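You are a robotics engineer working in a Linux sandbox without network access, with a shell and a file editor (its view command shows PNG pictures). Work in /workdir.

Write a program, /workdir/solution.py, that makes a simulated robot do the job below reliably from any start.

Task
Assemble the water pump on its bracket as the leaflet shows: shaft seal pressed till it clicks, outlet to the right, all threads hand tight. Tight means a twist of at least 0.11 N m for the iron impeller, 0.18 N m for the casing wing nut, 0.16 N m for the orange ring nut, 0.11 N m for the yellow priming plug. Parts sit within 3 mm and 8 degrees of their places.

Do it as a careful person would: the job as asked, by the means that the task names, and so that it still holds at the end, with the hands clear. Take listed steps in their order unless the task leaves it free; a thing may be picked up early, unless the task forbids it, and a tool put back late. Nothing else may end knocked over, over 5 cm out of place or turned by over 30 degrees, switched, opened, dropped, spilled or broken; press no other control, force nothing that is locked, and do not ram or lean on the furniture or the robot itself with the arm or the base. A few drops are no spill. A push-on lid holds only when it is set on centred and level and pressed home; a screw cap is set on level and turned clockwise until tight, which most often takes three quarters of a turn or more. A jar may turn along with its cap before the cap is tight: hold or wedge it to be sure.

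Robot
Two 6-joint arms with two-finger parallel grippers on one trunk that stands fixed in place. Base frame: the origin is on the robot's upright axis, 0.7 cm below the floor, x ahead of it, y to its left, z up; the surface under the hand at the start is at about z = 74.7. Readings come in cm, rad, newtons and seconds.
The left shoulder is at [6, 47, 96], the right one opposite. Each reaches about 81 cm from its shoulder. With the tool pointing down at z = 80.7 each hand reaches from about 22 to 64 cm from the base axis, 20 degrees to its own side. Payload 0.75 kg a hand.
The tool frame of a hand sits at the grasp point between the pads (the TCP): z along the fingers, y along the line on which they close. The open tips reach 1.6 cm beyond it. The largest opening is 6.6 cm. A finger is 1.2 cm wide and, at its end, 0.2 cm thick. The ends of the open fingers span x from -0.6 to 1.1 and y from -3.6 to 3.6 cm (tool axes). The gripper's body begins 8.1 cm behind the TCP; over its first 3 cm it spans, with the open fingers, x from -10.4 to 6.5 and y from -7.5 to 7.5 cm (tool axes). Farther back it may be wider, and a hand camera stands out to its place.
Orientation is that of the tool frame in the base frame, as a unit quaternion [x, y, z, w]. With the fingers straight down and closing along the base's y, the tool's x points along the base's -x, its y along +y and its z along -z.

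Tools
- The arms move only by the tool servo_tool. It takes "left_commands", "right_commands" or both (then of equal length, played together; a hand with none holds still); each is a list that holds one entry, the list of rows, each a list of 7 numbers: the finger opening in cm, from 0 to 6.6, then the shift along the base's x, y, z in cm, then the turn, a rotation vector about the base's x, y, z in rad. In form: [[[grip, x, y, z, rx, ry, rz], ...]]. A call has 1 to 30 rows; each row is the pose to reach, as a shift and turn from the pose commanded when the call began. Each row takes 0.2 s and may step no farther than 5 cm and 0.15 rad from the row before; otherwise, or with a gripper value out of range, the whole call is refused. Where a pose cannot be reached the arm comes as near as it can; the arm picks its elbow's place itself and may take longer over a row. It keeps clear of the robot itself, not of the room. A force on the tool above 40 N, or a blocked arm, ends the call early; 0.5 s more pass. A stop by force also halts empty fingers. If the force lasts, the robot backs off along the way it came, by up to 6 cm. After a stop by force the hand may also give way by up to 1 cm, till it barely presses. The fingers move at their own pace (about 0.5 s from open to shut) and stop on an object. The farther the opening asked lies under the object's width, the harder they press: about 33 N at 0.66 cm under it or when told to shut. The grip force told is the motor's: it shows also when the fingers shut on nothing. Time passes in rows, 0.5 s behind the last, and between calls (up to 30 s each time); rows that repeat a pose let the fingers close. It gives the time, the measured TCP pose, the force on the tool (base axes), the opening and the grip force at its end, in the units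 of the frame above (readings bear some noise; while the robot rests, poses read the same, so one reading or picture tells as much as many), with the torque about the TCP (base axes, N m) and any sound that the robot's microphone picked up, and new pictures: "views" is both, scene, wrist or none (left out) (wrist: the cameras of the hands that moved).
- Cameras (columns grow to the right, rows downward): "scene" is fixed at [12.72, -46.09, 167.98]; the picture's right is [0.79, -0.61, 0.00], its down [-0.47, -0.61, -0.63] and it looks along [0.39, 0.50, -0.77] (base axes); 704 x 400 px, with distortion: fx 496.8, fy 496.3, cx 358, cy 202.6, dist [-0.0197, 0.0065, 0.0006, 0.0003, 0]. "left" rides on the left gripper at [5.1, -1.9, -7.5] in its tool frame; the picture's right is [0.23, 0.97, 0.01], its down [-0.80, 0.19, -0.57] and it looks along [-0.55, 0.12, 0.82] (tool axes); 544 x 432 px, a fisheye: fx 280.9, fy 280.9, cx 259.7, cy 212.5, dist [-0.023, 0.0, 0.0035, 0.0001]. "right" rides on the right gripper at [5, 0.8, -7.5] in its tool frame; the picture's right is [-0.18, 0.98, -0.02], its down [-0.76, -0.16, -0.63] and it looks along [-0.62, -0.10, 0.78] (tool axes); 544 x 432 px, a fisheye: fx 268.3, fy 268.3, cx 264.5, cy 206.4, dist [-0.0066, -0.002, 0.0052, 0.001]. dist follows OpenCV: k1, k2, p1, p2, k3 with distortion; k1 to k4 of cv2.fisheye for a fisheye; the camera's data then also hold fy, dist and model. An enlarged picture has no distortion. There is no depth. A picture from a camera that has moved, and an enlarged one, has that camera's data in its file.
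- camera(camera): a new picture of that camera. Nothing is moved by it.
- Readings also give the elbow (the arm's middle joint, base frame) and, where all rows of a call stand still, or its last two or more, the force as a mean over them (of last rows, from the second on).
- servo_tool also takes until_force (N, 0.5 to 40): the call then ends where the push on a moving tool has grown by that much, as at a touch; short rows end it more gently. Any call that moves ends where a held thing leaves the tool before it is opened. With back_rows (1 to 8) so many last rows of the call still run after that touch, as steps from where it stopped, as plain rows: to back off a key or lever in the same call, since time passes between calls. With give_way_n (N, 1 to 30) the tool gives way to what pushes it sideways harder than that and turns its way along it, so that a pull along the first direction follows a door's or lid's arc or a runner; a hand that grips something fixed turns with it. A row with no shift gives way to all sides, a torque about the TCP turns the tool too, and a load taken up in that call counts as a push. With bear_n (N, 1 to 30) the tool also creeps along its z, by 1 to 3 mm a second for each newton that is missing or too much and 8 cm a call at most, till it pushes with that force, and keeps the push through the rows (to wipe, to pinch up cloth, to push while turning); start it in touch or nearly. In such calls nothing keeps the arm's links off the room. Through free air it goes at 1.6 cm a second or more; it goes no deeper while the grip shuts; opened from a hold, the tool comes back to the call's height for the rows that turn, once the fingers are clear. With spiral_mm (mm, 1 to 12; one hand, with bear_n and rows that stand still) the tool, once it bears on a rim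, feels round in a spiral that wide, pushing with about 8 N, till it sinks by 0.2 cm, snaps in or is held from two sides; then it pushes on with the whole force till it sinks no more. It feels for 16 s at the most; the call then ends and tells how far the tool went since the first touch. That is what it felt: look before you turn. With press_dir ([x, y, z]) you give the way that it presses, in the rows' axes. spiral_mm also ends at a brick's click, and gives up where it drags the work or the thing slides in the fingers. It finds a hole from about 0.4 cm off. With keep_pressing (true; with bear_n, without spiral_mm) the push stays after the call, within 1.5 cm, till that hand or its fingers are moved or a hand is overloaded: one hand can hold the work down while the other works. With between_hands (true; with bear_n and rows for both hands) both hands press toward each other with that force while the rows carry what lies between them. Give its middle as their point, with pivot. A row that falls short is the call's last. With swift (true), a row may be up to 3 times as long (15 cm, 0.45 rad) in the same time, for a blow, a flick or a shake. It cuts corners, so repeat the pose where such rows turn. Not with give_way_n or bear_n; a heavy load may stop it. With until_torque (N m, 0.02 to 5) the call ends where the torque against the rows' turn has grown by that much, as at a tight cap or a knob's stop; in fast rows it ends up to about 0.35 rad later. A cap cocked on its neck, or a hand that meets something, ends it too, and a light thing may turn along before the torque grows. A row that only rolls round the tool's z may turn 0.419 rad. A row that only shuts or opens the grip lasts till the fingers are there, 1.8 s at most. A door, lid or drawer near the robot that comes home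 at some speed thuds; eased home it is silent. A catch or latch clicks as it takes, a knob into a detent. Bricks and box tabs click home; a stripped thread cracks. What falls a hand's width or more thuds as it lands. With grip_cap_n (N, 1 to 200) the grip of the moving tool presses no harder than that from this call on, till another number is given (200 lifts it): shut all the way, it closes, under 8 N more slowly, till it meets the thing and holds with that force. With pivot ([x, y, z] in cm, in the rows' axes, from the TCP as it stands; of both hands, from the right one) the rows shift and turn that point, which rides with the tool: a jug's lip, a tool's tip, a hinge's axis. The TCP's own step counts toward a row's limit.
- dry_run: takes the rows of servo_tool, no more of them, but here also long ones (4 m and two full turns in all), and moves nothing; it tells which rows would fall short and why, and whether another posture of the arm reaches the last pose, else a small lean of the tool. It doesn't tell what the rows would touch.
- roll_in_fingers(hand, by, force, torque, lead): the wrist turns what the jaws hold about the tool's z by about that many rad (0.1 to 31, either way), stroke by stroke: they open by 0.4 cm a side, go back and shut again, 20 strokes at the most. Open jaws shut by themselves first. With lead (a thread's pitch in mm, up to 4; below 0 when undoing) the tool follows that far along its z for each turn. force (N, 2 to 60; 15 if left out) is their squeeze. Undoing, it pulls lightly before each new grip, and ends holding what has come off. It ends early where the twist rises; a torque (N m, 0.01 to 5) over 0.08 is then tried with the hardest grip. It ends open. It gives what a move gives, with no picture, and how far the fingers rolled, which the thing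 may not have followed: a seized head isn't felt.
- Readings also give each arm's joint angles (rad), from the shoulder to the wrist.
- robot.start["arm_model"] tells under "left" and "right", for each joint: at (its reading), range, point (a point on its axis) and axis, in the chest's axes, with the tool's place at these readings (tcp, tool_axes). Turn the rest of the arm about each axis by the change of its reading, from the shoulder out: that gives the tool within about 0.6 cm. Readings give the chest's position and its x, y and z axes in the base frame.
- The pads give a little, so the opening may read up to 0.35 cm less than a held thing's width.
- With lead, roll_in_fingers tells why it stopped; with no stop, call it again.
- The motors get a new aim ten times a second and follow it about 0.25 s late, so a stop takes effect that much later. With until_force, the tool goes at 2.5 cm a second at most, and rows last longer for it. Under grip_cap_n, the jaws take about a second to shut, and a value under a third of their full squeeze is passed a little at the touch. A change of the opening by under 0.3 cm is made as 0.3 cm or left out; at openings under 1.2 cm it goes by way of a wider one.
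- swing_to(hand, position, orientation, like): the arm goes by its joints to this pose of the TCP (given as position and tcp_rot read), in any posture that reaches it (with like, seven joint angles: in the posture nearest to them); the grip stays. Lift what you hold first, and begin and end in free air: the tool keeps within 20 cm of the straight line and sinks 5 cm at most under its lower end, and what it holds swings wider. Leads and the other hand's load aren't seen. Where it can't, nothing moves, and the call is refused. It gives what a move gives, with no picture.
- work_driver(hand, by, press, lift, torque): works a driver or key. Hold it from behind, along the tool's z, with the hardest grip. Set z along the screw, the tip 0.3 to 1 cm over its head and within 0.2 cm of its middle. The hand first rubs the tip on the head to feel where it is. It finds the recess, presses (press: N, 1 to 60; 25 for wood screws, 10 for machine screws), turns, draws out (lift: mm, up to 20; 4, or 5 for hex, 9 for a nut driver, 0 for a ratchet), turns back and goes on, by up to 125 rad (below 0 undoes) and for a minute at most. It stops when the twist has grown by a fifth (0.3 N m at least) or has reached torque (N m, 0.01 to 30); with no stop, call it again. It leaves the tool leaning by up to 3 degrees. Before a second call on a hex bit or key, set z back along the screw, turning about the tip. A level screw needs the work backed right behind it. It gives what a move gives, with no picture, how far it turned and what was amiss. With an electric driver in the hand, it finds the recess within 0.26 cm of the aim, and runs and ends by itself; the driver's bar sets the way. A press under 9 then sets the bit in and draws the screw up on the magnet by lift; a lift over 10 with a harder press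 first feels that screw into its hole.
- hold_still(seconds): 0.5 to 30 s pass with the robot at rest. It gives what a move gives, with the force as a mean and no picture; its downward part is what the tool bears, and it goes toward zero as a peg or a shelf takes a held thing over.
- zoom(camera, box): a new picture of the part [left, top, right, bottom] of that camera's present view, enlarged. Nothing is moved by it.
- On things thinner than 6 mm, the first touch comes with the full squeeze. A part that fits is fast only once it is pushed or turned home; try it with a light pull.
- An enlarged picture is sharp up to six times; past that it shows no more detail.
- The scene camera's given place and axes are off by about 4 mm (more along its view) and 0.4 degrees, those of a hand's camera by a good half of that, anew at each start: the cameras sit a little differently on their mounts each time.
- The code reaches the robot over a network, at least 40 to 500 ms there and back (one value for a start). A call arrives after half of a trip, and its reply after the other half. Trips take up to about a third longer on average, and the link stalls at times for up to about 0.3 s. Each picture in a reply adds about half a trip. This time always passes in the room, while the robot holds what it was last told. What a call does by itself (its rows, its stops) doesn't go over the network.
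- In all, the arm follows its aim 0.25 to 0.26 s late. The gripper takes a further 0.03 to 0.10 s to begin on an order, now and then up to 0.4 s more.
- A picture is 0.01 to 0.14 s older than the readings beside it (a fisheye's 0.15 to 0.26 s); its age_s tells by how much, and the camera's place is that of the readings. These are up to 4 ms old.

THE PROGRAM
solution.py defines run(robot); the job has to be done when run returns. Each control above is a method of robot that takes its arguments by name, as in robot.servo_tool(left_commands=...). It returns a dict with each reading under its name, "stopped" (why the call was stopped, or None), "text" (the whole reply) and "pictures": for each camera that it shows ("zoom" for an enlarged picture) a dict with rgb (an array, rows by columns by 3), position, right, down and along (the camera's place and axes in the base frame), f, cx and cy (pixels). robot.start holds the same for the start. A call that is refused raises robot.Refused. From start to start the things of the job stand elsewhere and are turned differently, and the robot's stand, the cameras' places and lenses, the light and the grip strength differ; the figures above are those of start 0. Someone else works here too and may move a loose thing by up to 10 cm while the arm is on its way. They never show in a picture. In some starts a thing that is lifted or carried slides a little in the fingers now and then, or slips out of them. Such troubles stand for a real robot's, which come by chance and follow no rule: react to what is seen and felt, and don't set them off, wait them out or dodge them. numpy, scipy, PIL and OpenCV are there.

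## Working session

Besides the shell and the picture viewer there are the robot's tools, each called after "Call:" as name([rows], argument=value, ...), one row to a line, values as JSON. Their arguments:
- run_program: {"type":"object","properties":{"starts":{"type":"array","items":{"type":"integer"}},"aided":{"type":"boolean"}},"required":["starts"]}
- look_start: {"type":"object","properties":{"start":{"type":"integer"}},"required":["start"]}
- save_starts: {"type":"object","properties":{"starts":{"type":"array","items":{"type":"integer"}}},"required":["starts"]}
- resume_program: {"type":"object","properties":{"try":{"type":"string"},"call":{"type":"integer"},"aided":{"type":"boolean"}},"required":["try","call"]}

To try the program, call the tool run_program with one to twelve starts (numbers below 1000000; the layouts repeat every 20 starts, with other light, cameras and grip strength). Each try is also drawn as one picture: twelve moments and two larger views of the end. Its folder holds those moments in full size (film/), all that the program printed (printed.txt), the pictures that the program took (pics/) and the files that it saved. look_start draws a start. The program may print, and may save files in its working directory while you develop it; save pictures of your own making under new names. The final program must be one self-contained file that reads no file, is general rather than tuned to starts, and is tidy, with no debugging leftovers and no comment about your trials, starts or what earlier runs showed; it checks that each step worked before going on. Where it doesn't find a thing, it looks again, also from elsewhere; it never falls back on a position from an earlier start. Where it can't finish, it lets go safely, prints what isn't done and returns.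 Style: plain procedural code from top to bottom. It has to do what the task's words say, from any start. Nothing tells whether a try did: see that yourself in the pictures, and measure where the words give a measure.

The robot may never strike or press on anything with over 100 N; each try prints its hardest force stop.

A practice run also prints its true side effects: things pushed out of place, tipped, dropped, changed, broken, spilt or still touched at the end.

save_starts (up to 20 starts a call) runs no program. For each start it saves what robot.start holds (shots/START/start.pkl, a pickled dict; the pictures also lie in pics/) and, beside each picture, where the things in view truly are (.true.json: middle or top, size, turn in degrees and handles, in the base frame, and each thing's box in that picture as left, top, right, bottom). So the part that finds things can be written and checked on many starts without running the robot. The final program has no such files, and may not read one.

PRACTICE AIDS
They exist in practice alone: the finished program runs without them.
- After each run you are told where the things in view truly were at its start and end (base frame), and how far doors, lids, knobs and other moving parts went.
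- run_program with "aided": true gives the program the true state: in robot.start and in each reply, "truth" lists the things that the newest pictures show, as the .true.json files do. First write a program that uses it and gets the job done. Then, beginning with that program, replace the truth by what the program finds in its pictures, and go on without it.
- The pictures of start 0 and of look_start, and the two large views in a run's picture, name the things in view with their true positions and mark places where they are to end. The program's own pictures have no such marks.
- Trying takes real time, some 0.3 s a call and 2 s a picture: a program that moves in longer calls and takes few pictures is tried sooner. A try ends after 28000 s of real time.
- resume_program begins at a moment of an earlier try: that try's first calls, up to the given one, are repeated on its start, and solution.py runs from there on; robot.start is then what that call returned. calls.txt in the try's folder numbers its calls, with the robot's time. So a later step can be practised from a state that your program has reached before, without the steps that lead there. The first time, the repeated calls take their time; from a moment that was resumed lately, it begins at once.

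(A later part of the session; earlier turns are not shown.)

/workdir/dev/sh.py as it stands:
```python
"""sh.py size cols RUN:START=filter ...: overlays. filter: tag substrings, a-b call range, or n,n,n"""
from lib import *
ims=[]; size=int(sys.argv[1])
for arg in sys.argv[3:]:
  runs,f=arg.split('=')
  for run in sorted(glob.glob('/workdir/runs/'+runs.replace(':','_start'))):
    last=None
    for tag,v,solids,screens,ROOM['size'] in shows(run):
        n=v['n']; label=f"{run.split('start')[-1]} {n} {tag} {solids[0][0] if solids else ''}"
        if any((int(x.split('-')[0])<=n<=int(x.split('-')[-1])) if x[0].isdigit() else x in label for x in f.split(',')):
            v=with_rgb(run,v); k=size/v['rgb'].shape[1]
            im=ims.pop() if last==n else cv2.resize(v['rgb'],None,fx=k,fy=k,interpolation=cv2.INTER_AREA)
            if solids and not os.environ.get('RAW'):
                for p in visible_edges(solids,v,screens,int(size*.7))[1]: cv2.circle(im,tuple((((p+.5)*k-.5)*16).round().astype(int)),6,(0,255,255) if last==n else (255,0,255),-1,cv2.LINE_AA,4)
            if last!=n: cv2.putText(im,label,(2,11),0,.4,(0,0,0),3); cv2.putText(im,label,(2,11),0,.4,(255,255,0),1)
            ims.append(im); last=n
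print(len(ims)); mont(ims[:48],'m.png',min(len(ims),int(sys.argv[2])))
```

```bash
cd /workdir/dev; cat src/40_plan.py; cat e14.py; cat e15.py; cat devtail.py
```

```text
# ---------------------------------------------------------------- choosing grips

ALL_ROUND = np.arange(24) * np.pi / 12


def pinch(height, width, depth, floor, directions=range(0, 180, 15), price=0.0, aside=0.0, tipped=0.0, along=0.0, past=0.0):
    """A way to hold a part: at that height and width, that deep between the fingers, which stay above the floor."""
    directions = np.radians(np.r_[directions, np.add(directions, 180)])
    return dict(height=height, width=width, depth=depth, floor=floor, directions=directions, price=price,
                aside=aside, tipped=tipped, along=along, past=past)


PINCHES = {
    "seal": [pinch(0.83, 2.45, 0.4, 0.28)],
    "shim": [pinch(0.1, 2.23, 0.1, -0.01)],
    "impeller": [pinch(2.05, 1.92, 0.45, 1.48)],
    "gasket": [pinch(0.15, 0.6, 0.15, -0.01, aside=side) for side in (4.9, -4.9)],
    "diffuser": [pinch(4.2, 3.04, 0.6, 3.4)],
    "neck ring": [*[pinch(0.32, 0.64, 0.22, 0.06, aside=side) for side in (1.92, -1.92)],
                  pinch(0.32, 4.4, 0.22, 0.06, price=25.0)],
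    "casing": [pinch(5.7, 4.0, 0.8, 4.5)],
    "wing nut": [pinch(0.6, 1.2, 0.3, 0.15, [-20, -10, 0, 10, 20]),
                 *[pinch(0.6, 1.25, 0.3, 0.25, [-20, 20], 1.5, tipped=angle) for angle in (0.17, -0.17)],
                 pinch(1.05, 2.85, 0.55, 0.2, [90], 0.5), pinch(1.05, 2.8, 0.55, 0.2, [80, 100, 110], 1.0),
                 *[pinch(1.05, 2.85, 0.55, 0.3, [80, 100], 2.0, tipped=angle) for angle in (0.14, -0.14)]],
    "washer": [pinch(0.125, 2.2, 0.125, -0.01)],
    "plug": [pinch(2.25, 0.5, 0.5, 1.6, [0]), pinch(2.5, 0.5, 0.3, 1.6, [0], 1.0), pinch(2.25, 0.75, 0.5, 1.6, [-10, 10], 1.5),
             pinch(2.2, 2.18, 0.5, 1.6, [90], 1.0), pinch(2.2, 2.18, 0.5, 1.6, [80, 100], 1.5),
             pinch(1.28, 2.25, 0.4, -1, price=2.0),
             *[pinch(1.43, 2.85, 0.3, -1, [0, 90], 3.0, tipped=angle, past=0.2) for angle in (QUARTER, -QUARTER)],
             *[pinch(1.43, 3.18, 0, -1, price=4.65, tipped=angle, past=0.65) for angle in (1.24, 1.9, -1.24, -1.9)]],
    "valve": [pinch(1.7, 1.58, 0.45, 1.15)],
    "hose tail": [pinch(3.2, 2.4, 0.8, 0.6)],
    "ring nut": [pinch(1.1, 5.16, 0.6, 0.3)],
}
# more holds on a wing nut: by one wing, for one that lies on its side, and aslant the wings, which is steady only on the stud
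CARRYING_PINCHES = [pinch(1.2, 0.25, 0.35, 0.75, [0], along=1.15), pinch(1.2, 0.25, 0.35, 0.75, [0], 1.5, along=-1.15),
                    pinch(1.0, 2.8, 0.35, 0.2, [77, 103], 2.0), pinch(0.98, 2.85, 0.2, 0.2, [82, 90, 98], 2.5),
                    *[pinch(0.74, 1.5, 0.4, -1, [0], 4.0, tipped=side * 1.42) for side in (1, -1)]]
TURNING_PINCHES = [pinch(1.05, width, 0.55, 0.2, [direction], 2.0 + 5 * abs(angle), tipped=angle)
                   for direction, width in ((120, 2.6), (130, 2.25), (140, 1.7)) for angle in (0, 0.17, -0.17)]


@cache
def grips_of(kind, turning=False):
    """Tool poses in the part's own frame, the widths that they hold, and how poor they are."""
    size, found = ROOM["size"], []
    for way in PINCHES[kind] + (TURNING_PINCHES if turning else CARRYING_PINCHES) * (kind == "wing nut"):
        direction, lean = combinations(way["directions"], np.r_[-3.1:-1.25:0.2, -1.2:1.25:0.1, 1.3:3.2:0.2])
        sine = abs(np.sin(lean))
        too_low = np.maximum(way["depth"] * np.maximum(np.cos(lean), 0) + 0.5 * sine - way["height"] + way["floor"], 0)
        to_corner = np.minimum(too_low / (sine + 1e-6), 1.3 * sine)
        spot = TIP + np.c_[to_corner * np.sign(lean), np.full(len(lean), way["aside"] * size),
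                           too_low - to_corner * sine - way["depth"]]
        middle = (np.outer(way["along"] + way["past"] * np.sin(lean), [1, 0, 0]) + way["height"] * UP) * size
        tools = spin(2, direction) @ frame(shift=middle) @ spin(0, way["tipped"]) @ spin(1, np.pi - lean) @ frame(shift=-spot)
        points = gripper_points(way["width"] * size + 0.2)
        fits = distance_to(kind, np.eye(4), carry_points(tools, points[points[:, 2] > -4][::2])).min(1) > -0.02
        found.append((tools[fits], np.full(fits.sum(), way["width"] * size), way["price"] + 6 * (to_corner * sine)[fits]))
    return [np.concatenate(column) for column in zip(*found)]


def grip_costs(hand, kind, pose, lift=1.5):
    """For each grip on the part at that pose, how awkward it is there and that much higher, the things around it aside."""
    tools, widths = pose @ grips_of(kind)[0], grips_of(kind)[1]
    lowest = skin_of(kind, pose)[:, 2].min()
    tips = carry_points(tools, [TIP])[:, 0, 2] - (abs(tools[:, 2, 0]) + (widths + 0.5) * abs(tools[:, 2, 1])) / 2
    corners = np.vstack([piece["corners"].reshape(-1, 3) for piece in SHAPES["gripper"]])
    fine = ((tools[:, 2, 2] < -0.3) & (abs(tools[:, 2, 1]) < 0.45) & (tips > lowest - 0.17)
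            & (carry_points(tools, corners)[..., 2].min(1) > np.clip(lowest, ROOM["bench"], ROOM["bench"] + 1) + 0.5))
    costs = np.full(len(tools), np.inf)
    costs[fine] = (np.maximum(strain(hand, tools[fine]), strain(hand, shifted(tools[fine], lift * UP)))
                   + 1.5 * np.arccos(-tools[fine, 2, 2].clip(-1)) ** 2 + 12 * tools[fine, 2, 1] ** 2)
    if kind == "casing":
        over = overreach(hand, tools)
        costs += np.where(over < 3, 0.5 * over ** 2, 1.5 * over if lift < 2 else np.inf)
    return costs


def overreach(hand, tools):
    """By how much the arm is stretched farther than is good for lifting the heavy casing."""
    reach = norm(tools[..., :2, 3] - ARM[hand]["shoulder"][:2], axis=-1)
    return np.maximum(0.435 * reach + 0.565 * norm(wrist_offset(hand, tools), axis=-1) - 58.7, 0)


def free_spots(name):
    """The best empty places on the bench that both hands reach."""
    spots = np.column_stack(combinations(np.arange(29, 43, 1.5), np.arange(-15, 15.1, 1.5), [ROOM["bench"] + 1]))
    stretch = np.max([norm(spots[:, :2] - ARM[hand]["shoulder"][:2], axis=1) for hand in HANDS], axis=0)
    merit = np.minimum(room_at(spots, name, 14) - radius_of(kind_of(name)), 7) - 0.2 * norm(spots[:, :2] - [34, 0], axis=1)
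    return spots[np.argsort(3 * np.maximum(stretch - 65, 0) * (name == "casing") - merit)[:40]] - UP


def resting_poses(name):
    """Poses in which the part can be set down on an empty place, to be taken anew; from a small tilt it rights itself."""
    kind, pose = BODY[name]["kind"], BODY[name]["pose"]
    aslant, upside_down = (1.1, 2.3) if kind == "plug" else (0.55, 1.9)
    lies = [np.eye(4)]
    if tilt_of(pose) > 0.8:
        lies += [frame(shift=-middle_of(kind, pose)) @ pose, spin(0, aslant), spin(0, -aslant)]
    if tilt_of(pose) > upside_down:
        lies += [spin(0, 1.7), spin(0, -1.7)]
    turns = np.concatenate([frame(np.outer(ALL_ROUND[::2], UP), -UP * skin_of(kind, lie)[:, 2].min()) @ lie for lie in lies])
    poses = frame(shift=free_spots(name)) @ turns[:, None]
    room = np.array([room_at(skin_of(kind, places)[:, ::3], name, 0.8).min(1) for places in poses])
    return poses[np.arange(len(poses)), room.argmax(1)][room.max(1) > room.max() - 0.3]


def staleness(name, tools):
    """For each tool pose, how like it is to those with which the part has been tried before."""
    return sum(np.maximum(1 - norm((tools - tried) * [0.9, 0.9, 0.9, 0.2], axis=(1, 2)), 0)
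               for other, tried in PAST["grips"] if other == name)


def slants_of(name):
    """A part that lies awkwardly may be gripped askew by these angles, so that the fingers turn it into line."""
    return (0.25, -0.25, 0.55, -0.55) if tilt_of(BODY[name]["pose"]) > 0.3 or kind_of(name) in WINGED else ()


def taking_costs(name, askew):
    """The pose into which the fingers would turn the part, and the cost of each grip on it for each hand."""
    kind, lying = BODY[name]["kind"], BODY[name]["pose"]
    pose = turned(lying, middle_of(kind, lying), askew)
    tools, widths, prices = grips_of(kind)
    prices = prices + 3 * staleness(name, pose @ tools) + abs(askew) * (15 + 30 * (widths > 2) * (kind == "wing nut"))
    return pose, np.array([grip_costs(hand, kind, pose) for hand in HANDS]) + prices


def cramping(name):
    """A function that tells what it costs if the hand lacks room, or its camera sight, with the part at a pose in a grip."""
    tools, widths, _ = grips_of(kind_of(name))
    known = {}

    def cramped(pose, grip):
        tool = pose @ tools[grip]
        key = (np.round(tool, 2) + 0.0).tobytes(), widths[grip]
        if key not in known:
            known[key] = price_of(crowding(shifted(tool, np.outer([0, 1.2, 2.5], UP)), widths[grip] + [0, 0.8], name).max())
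            if known[key] < 20:
                screens = standing(name) + gripper_solids(shifted(tool, UP / 2), widths[grip])[:2]
                seen = in_sight(skin_of(kind_of(name), pose)[::9] + UP / 2, carry_points(tool, [5, 0, -7.5]) + UP / 2, screens)
                known[key] += 6 * (1 - seen.mean()) ** 2
        return known[key]

    return cramped


def cost_to_take(name):
    cramped, least = cramping(name), 60.0
    for askew in (0, *slants_of(name)):
        pose, costs = taking_costs(name, askew)
        least = min(least, cheapest(np.where(costs < least, costs, np.inf), lambda _, grip: cramped(pose, grip), 1000)[1])
    return least


def plan_carry(name, seats, askew=0.0):
    """The part's next move, to a seat or to a stop on the bench: its cost, the hand, the grip and its width, and the goal."""
    kind, cramped = BODY[name]["kind"], cramping(name)
    tools, widths, prices = grips_of(kind)
    goals = np.concatenate([seats, resting_poses(name)])
    clear_at = SEATS[kind].entry + 0.4 if kind == "neck ring" else 0.7 * SEATS[kind].down
    ends = np.concatenate([shifted(seats, clear_at * UP), goals[len(seats):]])
    pose, taking = taking_costs(name, askew)
    giving = np.array([[grip_costs(hand, kind, goal, SEATS[kind].entry + 0.7) for hand in HANDS] for goal in goals])
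    for number, seat in enumerate(seats):
        giving[number] += staleness(name, seat @ tools)
    if kind == "wing nut":    # held other than by one wing, it tips over in the fingers when it meets the stud
        giving[:len(seats)] += 4.5 * (widths > 0.4)
    elif kind in TIGHT:
        giving[:len(seats)] += sum(np.minimum(np.roll(giving[:len(seats)], back, 0), 4) for back in (1, 2, 3, 4)) / 4
    onward = np.zeros(len(goals))
    for stop in range(len(seats), len(goals)):
        cost = cheapest(giving[:len(seats)] + giving[stop] + prices,
                        lambda seat, _, grip: cramped(ends[seat], grip) + cramped(goals[stop], grip), 12)[1]
        onward[stop] = bool(len(seats)) * (3 + min(cost, 30)) + 0.3 * tilt_of(goals[stop]) ** 3
    index, cost = cheapest(giving + taking + onward[:, None, None], lambda goal, _, grip: (
        cramped(pose, grip) + (cramped(ends[goal], grip) if cramped(pose, grip) < 20 else 0)), 3000)
    if len(seats): say('plan', name, askew, index and (HANDS[index[1]], bool(index[0] < len(seats)), np.degrees(np.pi - tilt_of(np.array([pose, goals[index[0]]]) @ tools[index[2]])).round(), widths[index[2]].round(1)), cost)
    goal, side, grip = index or (0, 0, 0)
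    return cost, HANDS[side], inv(BODY[name]["pose"]) @ pose @ tools[grip], widths[grip] + 2 * abs(askew), goals[goal]


def choose_move(name, seats):
    """The cheapest next move of the part; grips askew are weighed only if the square ones are poor."""
    move = plan_carry(name, seats)
    return min([move, *(plan_carry(name, seats, askew) for askew in slants_of(name) if move[0] > 12)], key=itemgetter(0))
def experiment(robot):
    global PATIENCE
    PATIENCE = 5500
    _run(robot)
def experiment(robot):
    if not robot.start.get("truth"): return _run(robot)
    begin(robot); take_stock()
    say('hind seal', hindrances('seal'))
    for k in range(8):
        for n in ('casing', 'plug'):
            if n not in BODY: attempt(find_again, n)
        h = hindrances('casing')
        say('hind', h)
        if h: step(carry, h[0])
        elif not np.allclose(choose_move('casing', seats_of('casing'))[-1], seats_of('casing')[0]): step(mount, 'casing')
        else: break
    attempt(free_hands)
    for hand in HANDS: attempt(park, hand)


# ---------------------------------------------------------------- dev only
import pickle, time, traceback, sys, os, resource, copy
np.set_printoptions(precision=2, suppress=True, linewidth=170)
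DEV = dict(n=0, t0=time.time(), log=None, truth={}, pics=0)
_command = command
def command(name, **arguments):
    reply = _command(name, **arguments)
    DEV['n'] += 1
    DEV['pics'] += len(reply.get('pictures') or {})
    if reply.get('truth'): DEV['truth'] = reply['truth']
    if DEV['log']:
        slim = {k: v for k, v in reply.items() if k != 'pictures'}
        slim['pictures'] = {c: {a: b for a, b in p.items() if a != 'rgb'} for c, p in (reply.get('pictures') or {}).items()}
        pickle.dump((DEV['n'], name, arguments, slim), DEV['log']); DEV['log'].flush()
    return reply
def say(*a):
    line = ' '.join(f'{x:.2f}' if isinstance(x, float) else str(x) for x in a)
    if DEV.get('out'):
        DEV['out'].write(f"[{DEV['n']} c{time.process_time():.0f}] {line}\n"); DEV['out'].flush()
    else: print(line)
def pack(v):
    return dict({k: x for k, x in v.items() if k not in ('rgb', 'soft', 'energy', 'flat')}, jpg=cv2.imencode('.png', v['rgb'])[1])
_run = run
def run(robot):
    DEV['log'] = open('log.pkl', 'wb'); DEV['out'] = open('out.txt', 'w'); DEV['truth'] = robot.start.get('truth')
    pickle.dump(robot.start, DEV['log'])
    try:
        experiment(robot)
    except BaseException:
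        say(traceback.format_exc()); print(traceback.format_exc()[-400:])
    print(f"real {time.time()-DEV['t0']:.0f} cpu {time.process_time():.0f} pics {DEV['pics']} mem {resource.getrusage(0).ru_maxrss//1024}")

def draw(v, solids, screens=(), col=(255, 0, 255), im=None, count=1200):
    im = v['rgb'].copy() if im is None else im
    for p in visible_edges(solids, v, screens, count)[1]: cv2.circle(im, tuple((p * 16).round().astype(int)), 10, col, -1, cv2.LINE_AA, 4)
    return im
KINDS={'brass shim':'shim','cream diffuser':'diffuser','red neck ring':'neck ring','check valve':'valve','grey hose tail':'hose tail','green plug washer':'washer','shaft seal':'seal','iron impeller':'impeller','orange ring nut':'ring nut','large casing gasket':'gasket','blue pump casing':'casing','casing wing nut':'wing nut','yellow priming plug':'plug'}

_as_view = as_view
def as_view(camera, picture): return dict(_as_view(camera, picture), n=DEV['n'])
def slim(v): return {k: x for k, x in v.items() if k not in ('rgb', 'soft', 'energy', 'flat')}
def show(tag, view, solids, screens=()):
    if DEV['log']:
        with open('shows.pkl', 'ab') as f: pickle.dump((tag, slim(view), solids, screens, ROOM['size']), f)
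def dump(tag):
    R = dict(ROOM, views=[slim(v) for v in ROOM.get('views', [])])
    pickle.dump((ARM, R, BODY, DEV['n']), open(f"state_{DEV['n']}.pkl", 'wb')); say('STATE', tag)
def restore(robot, path):
    A, R, B, DEV['n'] = pickle.load(open(path, 'rb')); ARM.update(A); ROOM.update(R); BODY.clear(); BODY.update(B); LINK.update(robot=robot, readings=robot.start, heard="")
def tail(r): return ' | '.join(l[:130] for l in r['text'].split('\n') if (l.startswith(('heard', 'stopped', 'note')) or ':' not in l[:24]) and 'joints allow' not in l)
def true_of(word): return [(t['centre'], t.get('turn'), t.get('size')) for t in (DEV['truth'] or []) if word in t['name']]
def near_truth(body):
    T = [t for t in (DEV['truth'] or []) if KINDS.get(t['name']) == body['kind']]
    t = min(T, key=lambda t: norm(body['pose'][:3, 3] - t['centre']), default=None)
    return (t['centre'], t.get('yaw'), t.get('tilt')) if t else ''
def auto_restore(robot, pattern):
    import glob
    def miss(path):
        A = pickle.load(open(path, 'rb'))[0]
        return sum(norm(A[h]['aim'][:3, 3] - robot.start[h + '_position']) for h in HANDS)
    path = min((p for q in pattern.split() for p in glob.glob('/workdir/runs/' + q.replace(':', '_start').replace('=', '/state_') + '.pkl')), key=miss)
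    restore(robot, path); say('restored', path)
def step(f, name):
    if name not in BODY: attempt(find_again, name)
    dump(f'{name} {f.__name__}')
    if not attempt(f, name):
        attempt(free_hands)
        if name in BODY: attempt(look_again, name)
        return False
    return True
def pic(tag, hand, point, r):
    show(tag, close_up(hand, point, r), [])
```

```bash
cd /workdir/dev; ./lg 040:330 | head -90; cat t_ins.py; cat t_ins2.py
```

```text
== 040_start330
193 plan seal .00 ('right', True, ([17., 23.]), (2.4)) 2.22
195 SETBACK the seal is not where it was 
224 plan seal .00 ('right', True, ([8., 17.]), (2.4)) 2.43
226 SETBACK the seal is not where it was 
255 plan seal .00 ('right', True, ([17., 23.]), (2.4)) 2.70
264 SETBACK the seal is not where it was 
294 plan seal .00 ('right', True, ([18., 11.]), (2.4)) 2.65
296 SETBACK the seal is not where it was 
326 plan seal .00 ('right', True, ([17., 23.]), (2.4)) 2.72
328 SETBACK the seal is not where it was 
357 plan seal .00 ('right', True, ([27., 29.]), (2.4)) 3.36
370 SETBACK the seal is not where it was 
399 plan seal .00 ('right', True, ([25., 23.]), (2.4)) 2.50
401 SETBACK the seal is not where it was 
430 plan seal .00 ('right', True, ([34., 40]), (2.4)) 3.84
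437 SETBACK the seal is not where it was 
import re,glob,sys
num=lambda s:[float(x) for x in re.findall(r'-?\d+\.?\d*',s)]
for run in sorted(sum((glob.glob(f'/workdir/runs/{r}_start*') for r in sys.argv[2:]),[])):
    L=[re.match(r'\[(\d+) c\d+\] (.*)',l) for l in open(run+'/out.txt')]; L=[(int(m[1]),m[2]) for m in L if m]
    cur=None
    for i,(n,t) in enumerate(L):
        if t.startswith('STATE'):
            if cur and len(cur)>3: print(*cur)
            cur=[run.split('/')[-1].replace('_start',':'),f'{n} {t[6:-6]}'] if sys.argv[1] in t and 'mount' in t else None; tw=0
        if not cur: continue
        if t.startswith('plan') and len(cur)==2: cur[1]+=' '+re.sub(r'array|np.float64|[\[\]\(\),\']|True|checks.*','',t.split('0.00')[-1]).replace('  ',' ')
        if t.startswith('gap'): cur.append('g'+t.split()[1])
        if t.startswith('down') and L[i+1][1].startswith('watch') and 'off' in L[i+1][1]:
            o=num(L[i+1][1].split('off')[1]); cur.append(f'h{o[5]:.0f}t{(o[0]**2+o[1]**2)**.5:.0f}')
        if t.startswith('SETBACK'): cur.append('!'+t[-18:])
        if t.startswith('twist'): tw+=1
        if t.startswith('SEATED'): cur.append(f'strokes {tw}')
import re,glob,sys
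num=lambda s:[float(x) for x in re.findall(r'-?\d+\.?\d*',s)]
for run in sorted(sum((glob.glob(f'/workdir/runs/{r}_start*') for r in sys.argv[2:]),[])):
    L=[re.match(r'\[(\d+) c\d+\] (.*)',l) for l in open(run+'/out.txt')]; L=[(int(m[1]),m[2]) for m in L if m]+[(0,'STATE end')]
    cur=None
    for i,(n,t) in enumerate(L):
        if t.startswith('STATE'):
            if cur and len(cur)>2: print(*cur)
            cur=[run.split('start')[-1],f'{n} {t[6:].replace("wing nut ","w").replace(" mount","")}'] if re.search(sys.argv[1],t) else None; tw=0; plan=''
        if not cur: continue
        if t.startswith('plan'): plan=re.sub(r'array|np.float64|[\[\]\(\),\']|True|checks.*|ight|eft|\.(?=\D)','',t[t.find('('):]).replace('  ',' ')
        if t.startswith('gap'): cur.append('<'+plan+'g'+t.split()[1]+'>')
        if t.startswith('wiggle'): v=num(t); cur.append(f'~{v[6]-v[3]:.0f}')
        if t.startswith('down') and L[i+1][1].startswith('watch') and 'off' in L[i+1][1]:
            o=num(L[i+1][1].split('off')[1]); tl=(o[0]**2+o[1]**2)**.5; cur.append(f'h{o[5]:.0f}'+(f't{tl:.0f}' if tl>3 else ''))
        if t.startswith('aligned'): cur.append('/')
        if t.startswith('INSERTED'): cur.append('OK')
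        if t.startswith('SETBACK'): cur.append('!'+t[-22:])
        if t.startswith('twist'): tw+=1
        if t.startswith('SEATED') and tw: cur.append(f'strokes {tw}')
```

```bash
cd /workdir/dev; ./lg 040:323 'STATE|SETBACK|plan|watch|SEATED|gap' | grep -n -i -B2 -A22 'STATE neck ring mount' | head -120
```

```text
51-563 watch [0 0 0 0 0 0] .18 sway [.3 .5 -.2] off [-.1 -.1 0 .5 -.1 1.1]
52-566 SEATED diffuser [0 -.7 0 .5 0 1.4] ([51.6, -19.1, 80.2], 128.0, 0)
53:566 STATE neck ring mount
54-566 plan neck ring .00 ('left', False, ([., 0]), (.6)) 4.86
55-582 gap .32 .62 3.90
56-584 watch [5.4 -2.2 0 -1.6 -4. 1.3] -.09 .01
57:596 STATE neck ring mount
58-596 plan neck ring .00 ('right', True, ([., 0]), (.6)) .99
59-614 gap .32 .62 3.40
60-616 watch [1.4 -2.9 0 -.8 -1. 2. ] -.09 .03
61-618 watch [-2.5 -2.5 -.2 -.8 .2 1.5] -.07 sway [.4 .3 .4] off [3. -.6 -.2 1.3 -.8 32.3]
62-621 watch [3. -8.3 .4 -1.3 .1 -.1] -.07 sway [.5 .4 .3] off [1.2 -8.6 0 .8 1.4 20.1]
63-627 watch [-.5 0 -.1 -.1 0 .1] -.09 sway [.6 .5 .1] off [2.3 -3.2 .1 .5 .4 16.6]
64-631 SETBACK the neck ring is not seen in its place 
65-639 STATE neck ring find_again
66-792 SETBACK the neck ring is not to be seen 
67-794 STATE neck ring find_again
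68-948 SETBACK the neck ring is not to be seen 
69-950 STATE neck ring find_again
70-1104 SETBACK the neck ring is not to be seen 
71-1106 STATE neck ring find_again
72-1260 SETBACK the neck ring is not to be seen 
73-1262 STATE neck ring find_again
74-1416 SETBACK the neck ring is not to be seen 
75-1418 STATE neck ring find_again
76:1560 STATE neck ring mount
77-1560 plan neck ring .00 ('right', True, ([1., 0]), (.6)) .98
78-1581 gap .32 .62 3.60
79-1583 watch [-.4 -2.9 0 -2.1 -2. 6.9] -.12 .10
80-1585 watch [.2 -1. 0 .4 0 -.3] -.13 sway [.6 .4 .7] off [-.8 -1.1 -.4 .6 .6 33.9]
81-1589 watch [4.4 -9.4 .4 -1.5 .1 .7] -.13 sway [.6 .7 .5] off [-6.9 -7.3 .1 0 -1. 19.1]
82-1595 watch [-1.6 .5 -.4 .3 -.6 -2.2] -.16 sway [1. .2 -.1] off [1.7 -1.7 -.4 .1 .2 19.8]
83-1599 SEATED neck ring [-1.5 -3.1 0 1. -1.4 -.9] ([51.6, -19.2, 81.2], None, None)
84-1599 plan casing .00 ('right', True, ([57., 57.]), (3.9)) 6.28
85-1599 STATE casing mount
86-1599 plan casing .00 ('right', True, ([57., 57.]), (3.9)) 6.28
87-1620 gap 3.88 3.87 33.00
88-1623 watch [-1.5 -8.1 -.8 -4.1 .1 5.6] .08 .03
89-1625 watch [-.1 -.1 .1 -.1 .1 -.1] .09 sway [0 .1 .2] off [.4 .7 .7 -2.8 2.4 75.2]
90-1629 watch [0 0 0 0 0 0] .09 sway [-.5 -.1 0 ] off [-.1 .2 .2 -.1 0 58.6]
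91-1655 watch [-.1 -.1 -.1 0 0 0 ] .07 sway [-.2 0 0 ] off [.4 0 0 -.1 .2 -.2]
92-1658 SEATED casing [0 -.1 0 -.1 .5 -.2] ([51.5, -20.2, 81.3], -92.0, 0)
93-1658 STATE wing nut 1 mount
94-1658 plan wing nut 1 .00 ('right', True, ([6., 6.]), (.2)) .19
95-1672 gap .16 .24 33.60
96-1674 watch [.8 -.4 .4 .7 -.2 -.2] .16 .16
97-1676 watch [.1 .7 0 .1 0 -.1] .15 sway [.5 .1 -.6] off [.7 .6 -.1 -.3 1.8 29.2]
98-1680 watch [.1 -.7 0 0 0 -.1] .14 sway [.9 .2 -.8] off [-.9 .3 0 -1.5 -.8 14.8]
```

```bash
cd /workdir/dev; grep -n 'inspect\|sight\|STATE\|SETBACK' ../runs/040_start330/out.txt | cut -c1-150 | head -70; python3 sh.py 300 6 '040:330=150-230' | tail -3
```

```text
3:[148 c35] inspect casing [57.69 10.22  0.17] tilt 0.25 0.15
4:[151 c38] inspect diffuser [36.73  6.33  0.24] tilt 0.45 0.16
5:[155 c40] inspect gasket [ 59.11 -25.73   1.8 ] tilt 0.55 0.11
6:[159 c41] inspect impeller [31.46 21.22  0.06] tilt 0.17 0.13
7:[162 c43] inspect ring nut [49.97 33.81  0.3 ] tilt 0.33 0.19
8:[165 c44] inspect neck ring [34.68 40.49  0.05] tilt 0.15 0.04
9:[168 c47] inspect hose tail [56.18 41.85  0.28] tilt 0.09 0.14
10:[172 c49] inspect valve [ 59.52 -44.1   -0.02] tilt 0.15 0.11
11:[175 c50] inspect washer [ 45.92 -26.77   1.16] tilt 0.26 0.12
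12:[178 c59] inspect seal [ 35.41 -53.1    0.95] tilt 9.61 -0.03
13:[181 c62] inspect plug [ 57.03 -14.48   0.98] tilt 90.08 0.16
14:[184 c62] inspect shim [ 47.15 -22.39   0.96] tilt 0.17 0.11
15:[187 c63] inspect wing nut 1 [ 40.8  -14.59   0.12] tilt 0.36 0.17
16:[190 c64] inspect wing nut 2 [ 36.05 -14.73   0.15] tilt 0.39 0.18
17:[193 c66] inspect wing nut 3 [ 64.63 -13.23   0.11] tilt 1.06 0.16
18:[193 c69] STATE seal mount
21:[195 c71] sight seal [ 0.73 -7.72 -0.82  1.86 -4.88  2.39] -0.31
23:[195 c71] SETBACK the seal is not where it was 
24:[200 c72] inspect seal [ 35.8  -53.42   1.02] tilt 6.80 -0.28
25:[203 c72] inspect seal [ 35.8  -52.59   0.49] tilt 17.69 -0.09
26:[203 c72] STATE seal find_again
27:[224 c75] inspect seal [ 35.87 -53.23   0.99] tilt 9.21 -0.05
28:[224 c77] STATE seal mount
31:[226 c79] sight seal [ 0.06 -5.75 -0.    3.67 -0.27 -0.96] -0.34
33:[226 c79] SETBACK the seal is not where it was 
34:[231 c80] inspect seal [ 35.76 -53.57   0.99] tilt 2.09 -0.27
35:[234 c80] inspect seal [ 36.48 -52.01  -0.33] tilt 27.44 -0.32
36:[234 c80] STATE seal find_again
37:[255 c90] inspect seal [ 35.82 -53.29   0.96] tilt 6.25 -0.06
38:[255 c92] STATE seal mount
41:[257 c94] sight seal [-3.69 -2.36 -0.28  0.02 -1.36  0.15] -0.13
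43:[264 c94] sight seal [-6.49 -2.17 -0.7   1.57 -2.5  -2.18] -0.24
45:[264 c94] SETBACK the seal is not where it was 
46:[269 c95] inspect seal [ 35.5  -52.97   1.03] tilt 6.96 -0.29
47:[273 c95] inspect seal [ 34.94 -53.79   0.36] tilt 18.79 -0.11
48:[273 c95] STATE seal find_again
49:[294 c99] inspect seal [ 35.42 -53.27   0.93] tilt 6.85 -0.05
50:[294 c101] STATE seal mount
53:[296 c103] sight seal [-4.37  2.    0.44 -4.39 -4.88  0.38] -0.36
55:[296 c104] SETBACK the seal is not where it was 
56:[301 c104] inspect seal [ 35.86 -53.5    0.98] tilt 1.46 -0.29
57:[304 c104] inspect seal [ 35.8  -52.53   0.4 ] tilt 18.25 -0.09
58:[304 c104] STATE seal find_again
59:[326 c107] inspect seal [ 35.34 -53.2    0.94] tilt 10.52 -0.02
60:[326 c109] STATE seal mount
63:[328 c111] sight seal [-3.36 -7.34  0.58  3.85  1.33  0.88] -0.32
65:[328 c111] SETBACK the seal is not where it was 
66:[333 c111] inspect seal [ 35.77 -53.41   1.09] tilt 7.06 -0.29
67:[336 c112] inspect seal [ 35.83 -52.56   0.4 ] tilt 18.27 -0.09
68:[336 c112] STATE seal find_again
69:[357 c115] inspect seal [ 35.4  -53.2    0.96] tilt 9.49 -0.03
70:[357 c117] STATE seal mount
73:[359 c119] sight seal [ 9.93 -1.57 -1.66 -1.06  3.06  0.21] -0.12
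75:[370 c119] sight seal [ 6.15  1.15 -0.64 -0.25  1.63  0.42] -0.23
77:[370 c119] SETBACK the seal is not where it was 
78:[375 c120] inspect seal [ 35.77 -53.46   1.01] tilt 6.54 -0.28
79:[378 c120] inspect seal [ 35.69 -52.47   0.4 ] tilt 18.25 -0.10
80:[378 c120] STATE seal find_again
81:[399 c123] inspect seal [ 35.43 -53.22   0.94] tilt 6.52 -0.04
82:[399 c125] STATE seal mount
85:[401 c126] sight seal [-5.17 -5.92  0.44  1.58  6.76  0.72] -0.38
87:[401 c127] SETBACK the seal is not where it was 
88:[406 c127] inspect seal [ 35.81 -53.47   1.  ] tilt 6.16 -0.28
89:[409 c127] inspect seal [ 35.66 -52.48   0.42] tilt 18.28 -0.10
90:[409 c127] STATE seal find_again
91:[430 c131] inspect seal [ 35.37 -53.18   0.91] tilt 10.22 -0.02
92:[430 c133] STATE seal mount
95:[432 c135] sight seal [-0.34  1.77  0.08 -0.84 -1.21  1.78] -0.04
97:[437 c135] sight seal [ 8.34  1.96 -1.76 -1.58  2.76 -2.13] -0.20
99:[437 c136] SETBACK the seal is not where it was 
19
```

View /workdir/dev/m.png

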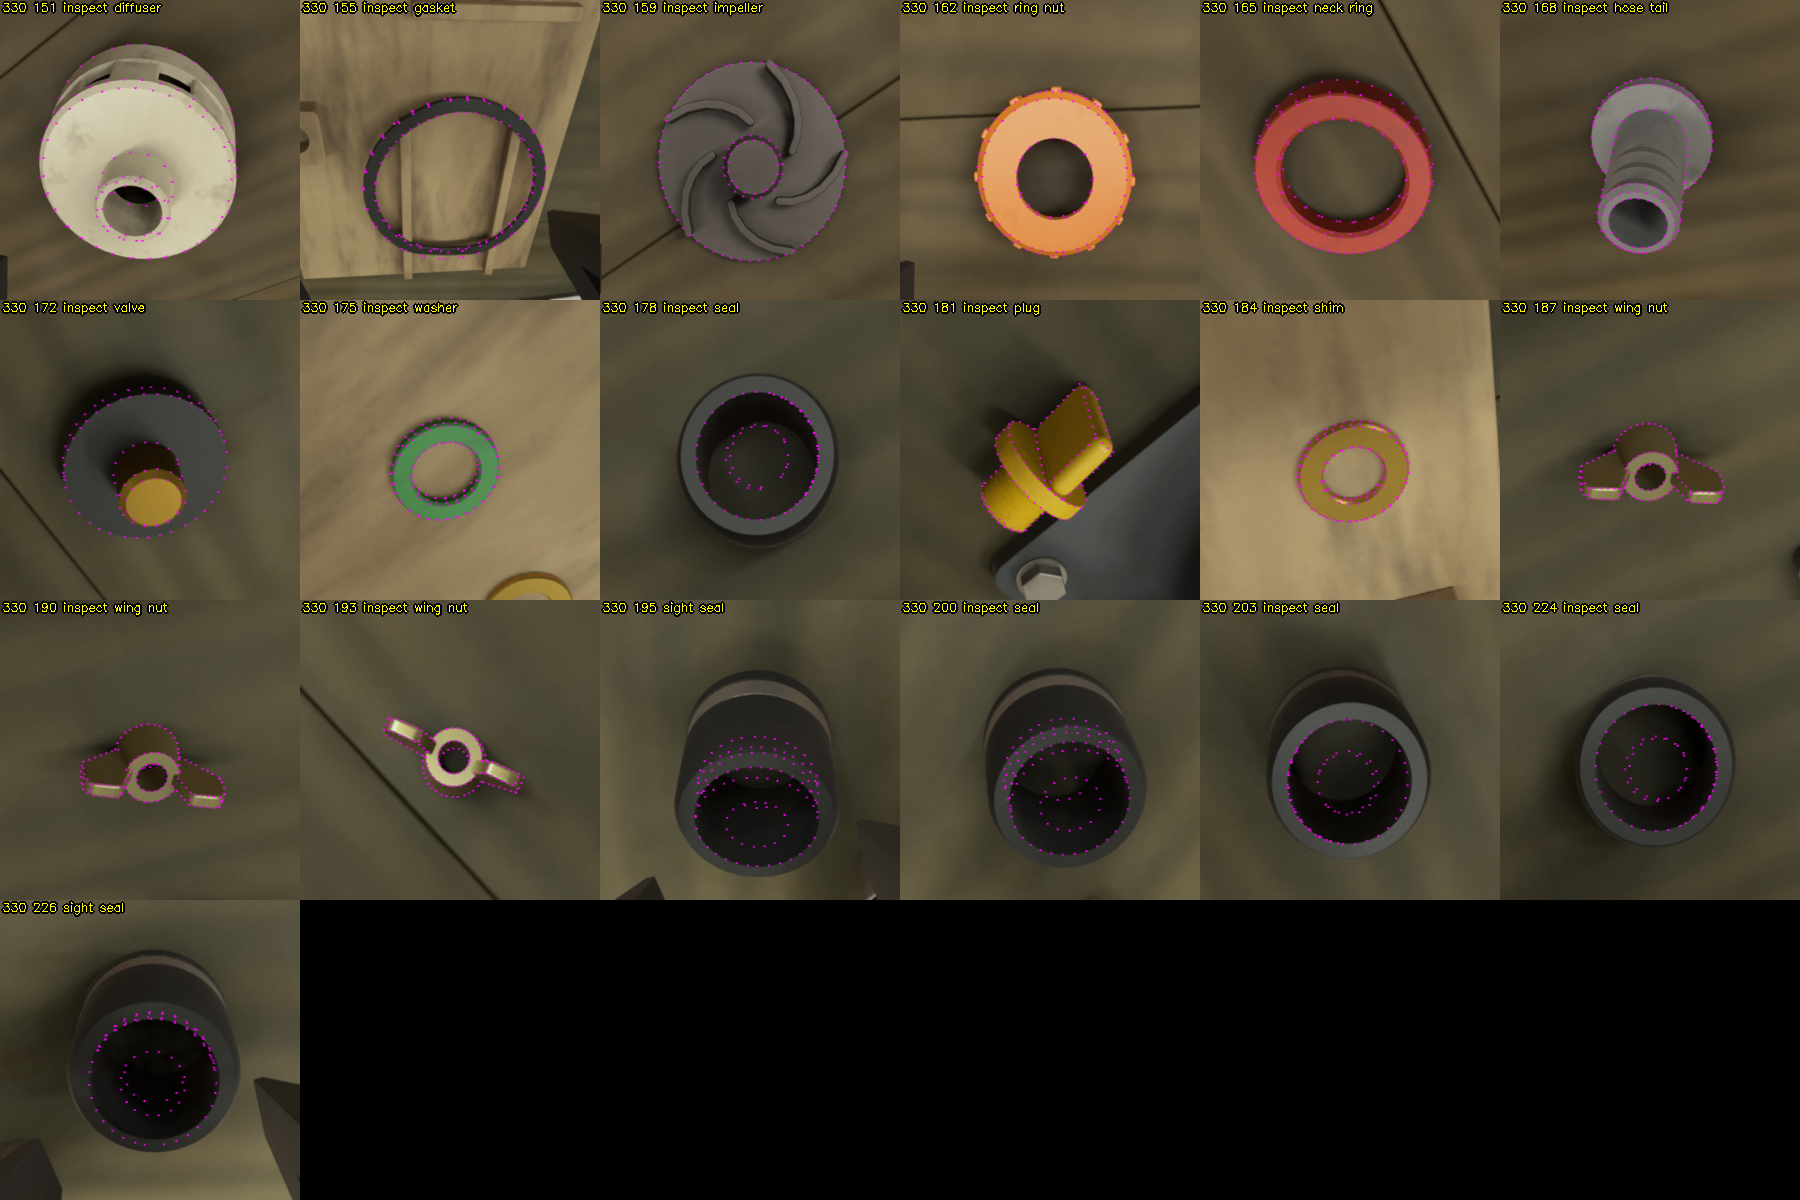

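```bash
cd /workdir/dev; cat src/20_motion.py
```

```text
# ---------------------------------------------------------------- motion

def joints_now(hand):
    return inverse(hand, read_pose(hand))


def joints_for(hand, pose):
    return inverse(hand, as_read(hand, pose))


def lag_of(joints):
    """How far friction keeps each moving joint behind its aim."""
    return np.array([0.0015, 0.75 * abs(sag_of(joints)[1]), 0.003, 0, 0, 0])


def sag_of(joints):
    """How far the arm's weight draws each joint past its aim."""
    upper, lower = np.sin(joints[1] + ELBOW_CRANK), np.sin(joints[1] + joints[2])
    return np.array([0, 0.0165 * upper + 0.0095 * lower + 0.0008, 0.004 * lower, 0, 0, 0])


def play(hand, aims, grip=None, **options):
    """Command a run of aims, one a row, and a finger opening. Returns why the arm stopped short, if it did."""
    arm, aims = ARM[hand], np.reshape(aims, (-1, 4, 4))
    arm["grip"] = arm["grip"] if grip is None else float(np.clip(grip, 0, FULL_OPEN))
    for first in range(0, len(aims), 30):
        twists = twist_between(arm["aim"], aims[first:first + 30])
        rows = np.c_[np.full(len(twists), arm["grip"]), twists[:, 3:], twists[:, :3]].round(6).tolist()
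        reply = command("servo_tool", **{hand + "_commands": [rows]}, **options)
        if reply["stopped"] or tail(reply): say('!!', tail(reply))
        if reply["stopped"] or "out of reach" in reply["text"]:
            arm.update(aim=read_pose(hand), slack=lag_of(joints_now(hand)))
            return reply["stopped"] or "out of reach"
        arm["aim"] = nudged(arm["aim"], twists[-1])
    return ""


def paced(poses, pace):
    """Thin a dense run of poses out to rows of at most that many cm, easing in and out."""
    steps = twist_between(poses[:-1], poses[1:])
    cost = np.maximum(norm(steps[:, :3], axis=1) / min(0.13, 0.12 * pace), norm(steps[:, 3:], axis=1) / max(pace, 1.0))
    along = np.r_[0, np.cumsum(cost)]
    ease = min(0.4, along[-1] / 3)
    marks = np.linspace(ease, along[-1] - ease, int(np.ceil(along[-1] - 2 * ease)) + 1)
    return poses[np.r_[np.searchsorted(along, marks) if along[-1] > 0.5 else [], len(poses) - 1].astype(int)]


def follow(hand, stations, grip=None, pace=3.5, trust=0.8, **options):
    """Move the joints through the stations in spite of friction and sag; shift the believed aim by a share of what was missed."""
    arm, aims = ARM[hand], []
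    stations = np.vstack([inverse(hand, arm["aim"]) - arm["slack"] + sag_of(joints_now(hand)), stations])
    path = np.vstack([np.linspace(a, b, 2 + int(abs(b - a).max() / 0.0012)) for a, b in zip(stations, stations[1:])])
    for joints, step in zip(path, np.diff(path, axis=0, prepend=path[:1])):
        arm["slack"] = np.clip(arm["slack"] + 10 * step, -lag_of(joints), lag_of(joints))
        aims.append(joints + arm["slack"] - sag_of(joints))
    stopped = play(hand, paced(forward(hand, aims), pace), grip, **options)
    if not stopped:
        arm["aim"] = nudged(arm["aim"], trust * twist_between(forward(hand, path[-1]), read_pose(hand)))
    return stopped


def reckon_aim(hand):
    """Bring the believed aim nearer to the one that would hold the arm where it now is."""
    arm, joints = ARM[hand], joints_now(hand)
    arm["aim"] = nudged(arm["aim"], 0.6 * twist_between(arm["aim"], forward(hand, joints + arm["slack"] - sag_of(joints))))


def swing(hand, goal, grip=None, pace=3.5):
    """Go to a true pose by the joints."""
    return follow(hand, joints_for(hand, goal), grip, pace)


def trim(hand, goal, grip=None):
    """One short step that brings the finger tips to their place in the goal, sparing joints that would have to turn back."""
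    arm, joints, tip = ARM[hand], joints_now(hand), frame(shift=TIP)
    weight = np.repeat([50.0, 300.0], 3)
    slopes = twist_between(forward(hand, joints) @ tip, forward(hand, joints + 1e-4 * np.eye(6)) @ tip) * weight / 1e-4
    miss = twist_between(tool_pose(hand) @ tip, goal @ tip) * weight
    effort = np.array([60.0, 40, 40, 20, 20, 10])
    for _ in range(2):
        step = np.linalg.solve(slopes @ slopes.T + np.diag(effort ** 2), slopes @ miss)
        effort[step * arm["slack"] < 0] *= np.array([3, 20, 2, 1, 1, 1])[step * arm["slack"] < 0]
    step[4] = max(step[4], min(0.05 - joints[4], 0))    # the wrist must not get straight
    step *= min(1, 0.03 / (abs(step).max() + 1e-9))
    slack = np.clip(arm["slack"] + np.array([1, 10, 1, 0, 0, 0]) * step * (abs(step) > 0.0005), -lag_of(joints), lag_of(joints))
    aim = inverse(hand, arm["aim"]) + step + slack - arm["slack"]
    arm["slack"] = slack
    return play(hand, forward(hand, aim), grip)


def tip_miss(hand, goal):
    return carry_points(goal, TIP) - carry_points(tool_pose(hand), TIP)


def bearing(hand, force=0.0):
    """Whether the motors tell of an upward push on the tool that is more than friction and that force."""
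    return LINK["readings"][hand + "_contact_force"][2] > 7.5 + force


def settle(hand, goal, tolerance=0.05, tries=6):
    for _ in range(tries):
        if norm(tip_miss(hand, goal) * [1, 1, 0.4]) < tolerance or bearing(hand, 9):
            break
        trim(hand, goal)


def sink(hand, goal, step=0.15, steer=1.0, patience=0.1):
    """Go down in short steps, slower while off centre, to the goal or onto something. Returns the height left."""
    refused = 0.0
    for _ in range(70):
        miss = tip_miss(hand, goal)
        if miss[2] > -0.04 or refused > (patience if bearing(hand) else 2.0):
            break
        down = min(-miss[2], np.clip(1.7 * step - 1.2 * steer * norm(miss[:2]), step / 4, step))
        if trim(hand, shifted(goal, miss * [steer - 1, steer - 1, -1] - down * UP)):
            break
        refused = max(0.0, refused + 0.8 * down - (tip_miss(hand, goal)[2] - miss[2]))
    return -tip_miss(hand, goal)[2]


# ---------------------------------------------------------------- keeping clear

def strain(hand, tools):
    """How awkward the tool pose(s) are for the arm; infinite where it cannot get there."""
    _, shoulder, elbow, twist, pitch, roll = np.moveaxis(inverse(hand, tools) - ARM[hand]["offsets"], -1, 0)
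    values = np.stack([norm(wrist_offset(hand, tools), axis=-1), shoulder, elbow, abs(twist), pitch, pitch, abs(roll)], -1)
    easy, utmost = np.array([[55.5, 1.0, 2.5, 1.4, 0.65, 1.7, 2.2], [59.55, 1.21, 2.9, 2.6, 0.1, 2.1, 2.85]])
    shares = np.maximum((values - easy) / (utmost - easy), 0)
    return np.where(shares.max(-1) < 1, shares ** 2 @ [2.3, 3, 2, 2, 3.8, 2, 2] + 0.03 * abs(roll), np.inf)


@cache
def feelers(kind):
    """Points on a finger or on the gripper's body, densest at the finger's end."""
    points = np.vstack([piece_edges(SHAPES[kind][0], UP)[0], solid(kind)["skin"]])
    spacing = 0.3 * 2.0 ** np.digitize(-points[:, 2:], [1.2, 4.7]) if kind == "finger" else np.full((len(points), 1), 1.8)
    return points[np.unique(np.c_[np.round(points / spacing), spacing], axis=0, return_index=True)[1]]


def gripper_points(gaps):
    fingers = [finger for gap in np.ravel(gaps) for finger in gripper_solids(np.eye(4), gap)[:2]]
    return np.vstack([*(carry_points(pose, feelers(kind)) for kind, pose in fingers), feelers("gripper")])


def room_at(points, without=None, most=3.0):
    """Distance of each point from the nearest thing or the robot's own platform, the bench aside."""
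    room = np.minimum(ROOM["obstacles"].query(points, distance_upper_bound=most)[0],
                      np.max(points[..., ::2] - PLATFORM, axis=-1).clip(max=most))
    for kind, pose in standing(without):
        near = norm(points - middle_of(kind, pose), axis=-1) < 0.6 * norm(solid(kind)["high"] - solid(kind)["low"]) + most
        if near.any():
            room[near] = np.minimum(room[near], distance_to(kind, pose, points[near]))
    return room


def crowding(tools, gaps, without=None, margin=0.3, load=None):
    """For each tool pose, 0 where the gripper has all the room it wants at the opening(s) and 1 where it touches something."""
    if len(tools) > 200:
        return np.concatenate([crowding(some, gaps, without, margin, load) for some in np.array_split(tools, 8)])
    own = gripper_points(gaps)
    if load:
        own = np.vstack([own, skin_of(load["kind"], load["held"])[::3]])
    points = carry_points(tools, own)
    prongs = carry_points(inv(tools), np.vstack([carry_points(pose, PRONGS[kind] * ROOM["size"])
                                                 for kind, pose in standing(without) if kind in PRONGS]))
    rooms = [(own, np.minimum(room_at(points, without), points[..., 2] - ROOM["bench"] + 0.3)),
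             *((prongs, distance_to(*piece, prongs) - 0.25) for piece in gripper_solids(np.eye(4), np.max(gaps)))]
    return np.max([np.max(1 - room / np.minimum(margin + 0.12 * norm(spots - TIP, axis=-1), 2.5), axis=-1, initial=0.0)
                   for spots, room in rooms], axis=0)


def price_of(crowded):
    return 2 * crowded ** 2 + 60 * max(crowded - 0.8, 0)


def cheapest(costs, surcharge, patience=150):
    """Index and total of the cheapest choice, reckoning the surcharge only for those that may still win."""
    best = None, np.inf
    for flat in np.argsort(costs, axis=None)[:patience]:
        index = np.unravel_index(flat, costs.shape)
        if costs[index] >= best[1] - 0.1:
            break
        best = min(best, (index, costs[index] + surcharge(*index)), key=itemgetter(1))
    return best


def raised(hand, tool, height):
    """The tool pose lifted by that much, and drawn in as far as the arm needs."""
    wrist = wrist_offset(hand, tool) + height * UP
    return shifted(tool, height * UP - unit(wrist * [1, 1, 0]) * max(0, norm(wrist) - 59.6))


def rise(hand, height, grip=None, pace=1.0):
    return follow(hand, [joints_for(hand, raised(hand, tool_pose(hand), share * height)) for share in (0.3, 0.6, 1)], grip, pace)


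def travel(hand, goal, grip=None):
    """Go up, over and down to the goal, as low as the things on the way allow, and gently where it gets narrow."""
    park(OTHER[hand])
    if folded(hand):
        park(hand)
    start, load, opening, best = tool_pose(hand), load_of(hand), max(gap_of(hand), grip or 0), (np.inf, None)
    shaft = np.array([raised(hand, goal, height) for height in np.arange(0, 7, 0.7)])
    narrow = np.flatnonzero(crowding(shaft[:-1], gap_of(hand) if grip is None else grip, margin=0.9, load=load) > 0.45)
    end = shaft[narrow[-1] + 1] if len(narrow) else goal
    hanging = -UP * DROOP * bool(load and load["kind"] == "gasket")
    for height in (0, 5, 9, 13, 17, 22, 28):
        lifts = [max(ROOM["bench"] + height - pose[2, 3], least) for pose, least in ((start, 0), (end, 1))]
        stations = joints_for(hand, np.array([start, raised(hand, start, lifts[0] / 2), raised(hand, start, lifts[0]),
                                              raised(hand, end, lifts[1]), raised(hand, end, lifts[1] / 2), end]))
        way = shifted(paced(forward(hand, np.linspace(stations[2], stations[3], 200) + ARM[hand]["offsets"]), 2.0), hanging)
        best = min(best, (crowding(way, opening, margin=2.5, load=load).max(), stations), key=itemgetter(0))
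        if best[0] < 0.2 or norm(twist_between(start, end) * [10, 10, 6, 1, 1, 0]) < 1.5:
            break
    stopped = follow(hand, best[1][1:], grip, 2.5 if load else 3.5)
    if "left the tool" in stopped and not shut_on_nothing(hand):    # a soft part that is held lightly can seem lost
        travel(hand, goal, grip)
    elif stopped:
        raise Setback(f"the {hand} arm has not got to its goal: {stopped}")
    elif len(narrow):
        sink(hand, goal, 0.7)
        say('narrow', narrow, tip_miss(hand, goal) * 10)


def folded(hand):
    """Whether the elbow or the wrist has bent over to the wrong side."""
    angles = LINK["readings"][hand + "_joint angles"]
    return angles[3] < ELBOW_CRANK + 0.05 or angles[5] < 0


def park(hand):
    """Take the hand up and out of the way, and right the arm if it has folded over."""
    goal, start = leaning(ARM[hand]["shoulder"] + [24, 0, 6], 0.0, 0.1), LINK["robot"].start
    if norm(tool_pose(hand)[:3, 3] - goal[:3, 3]) > 8:
        lifted = raised(hand, tool_pose(hand), max(0, goal[2, 3] - 6 - tool_pose(hand)[2, 3]))
        follow(hand, joints_for(hand, np.array([lifted, goal])))
    if folded(hand):
        command("swing_to", hand=hand, position=goal[:3, 3].tolist(), orientation=list(start[hand + "_tcp_rot"]),
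                like=[0, *start[hand + "_joint angles"][1:6], 0])
        ARM[hand].update(aim=read_pose(hand), slack=np.zeros(6))


def viewpoint(point, distance, hands=HANDS, wish=None):
    """A hand and its pose for a free look at the point, from about the direction that is wished for."""
    direction, lean = combinations(np.arange(0, 2 * np.pi, np.pi / 12), np.arange(-0.45, 0.8, 0.15))
    ray = unit(np.array([-0.3, 0, 1]))
    tools = np.array([leaning(point, direction, lean) @ frame(shift=-ARM[hand]["mount"][:3, 3] - distance * ray)
                      for hand in hands])
    sides = -tools[0, :, :3, :3] @ ray
    costs = np.array([strain(hand, own) + 0.01 * norm(tool_pose(hand)[:3, 3] - point) for hand, own in zip(hands, tools)])
    costs += 4 * abs(sides[:, 2] - 0.85) if wish is None else 6 * norm(sides - unit(wish), axis=1)
    screens = [(kind, pose) for kind, pose in standing() if norm(middle_of(kind, pose)[:2] - point[:2]) > 2]

    def surcharge(side, number):
        line = point + np.outer(np.arange(2, distance, 0.7), sides[number])
        hidden = np.sum(ROOM["obstacles"].query(line)[0] < 1.2) + 4 * (not in_sight(point[None], line[-1], screens)[0])
        return min(hidden, 4) + price_of(crowding(tools[side, number], FULL_OPEN, margin=2.5))

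    index, cost = cheapest(costs, surcharge)
    if cost > 20:
        raise Setback("no hand can look there")
    return hands[index[0]], tools[index]


def look_at(point, radius, hands=HANDS, wish=None):
    """Take a hand's camera to where it sees that far round the point. Returns the hand."""
    hand, tool = viewpoint(point, 15 + radius, hands, wish)
    travel(hand, tool, FULL_OPEN)
    command("hold_still", seconds=0.5)
    return hand
```

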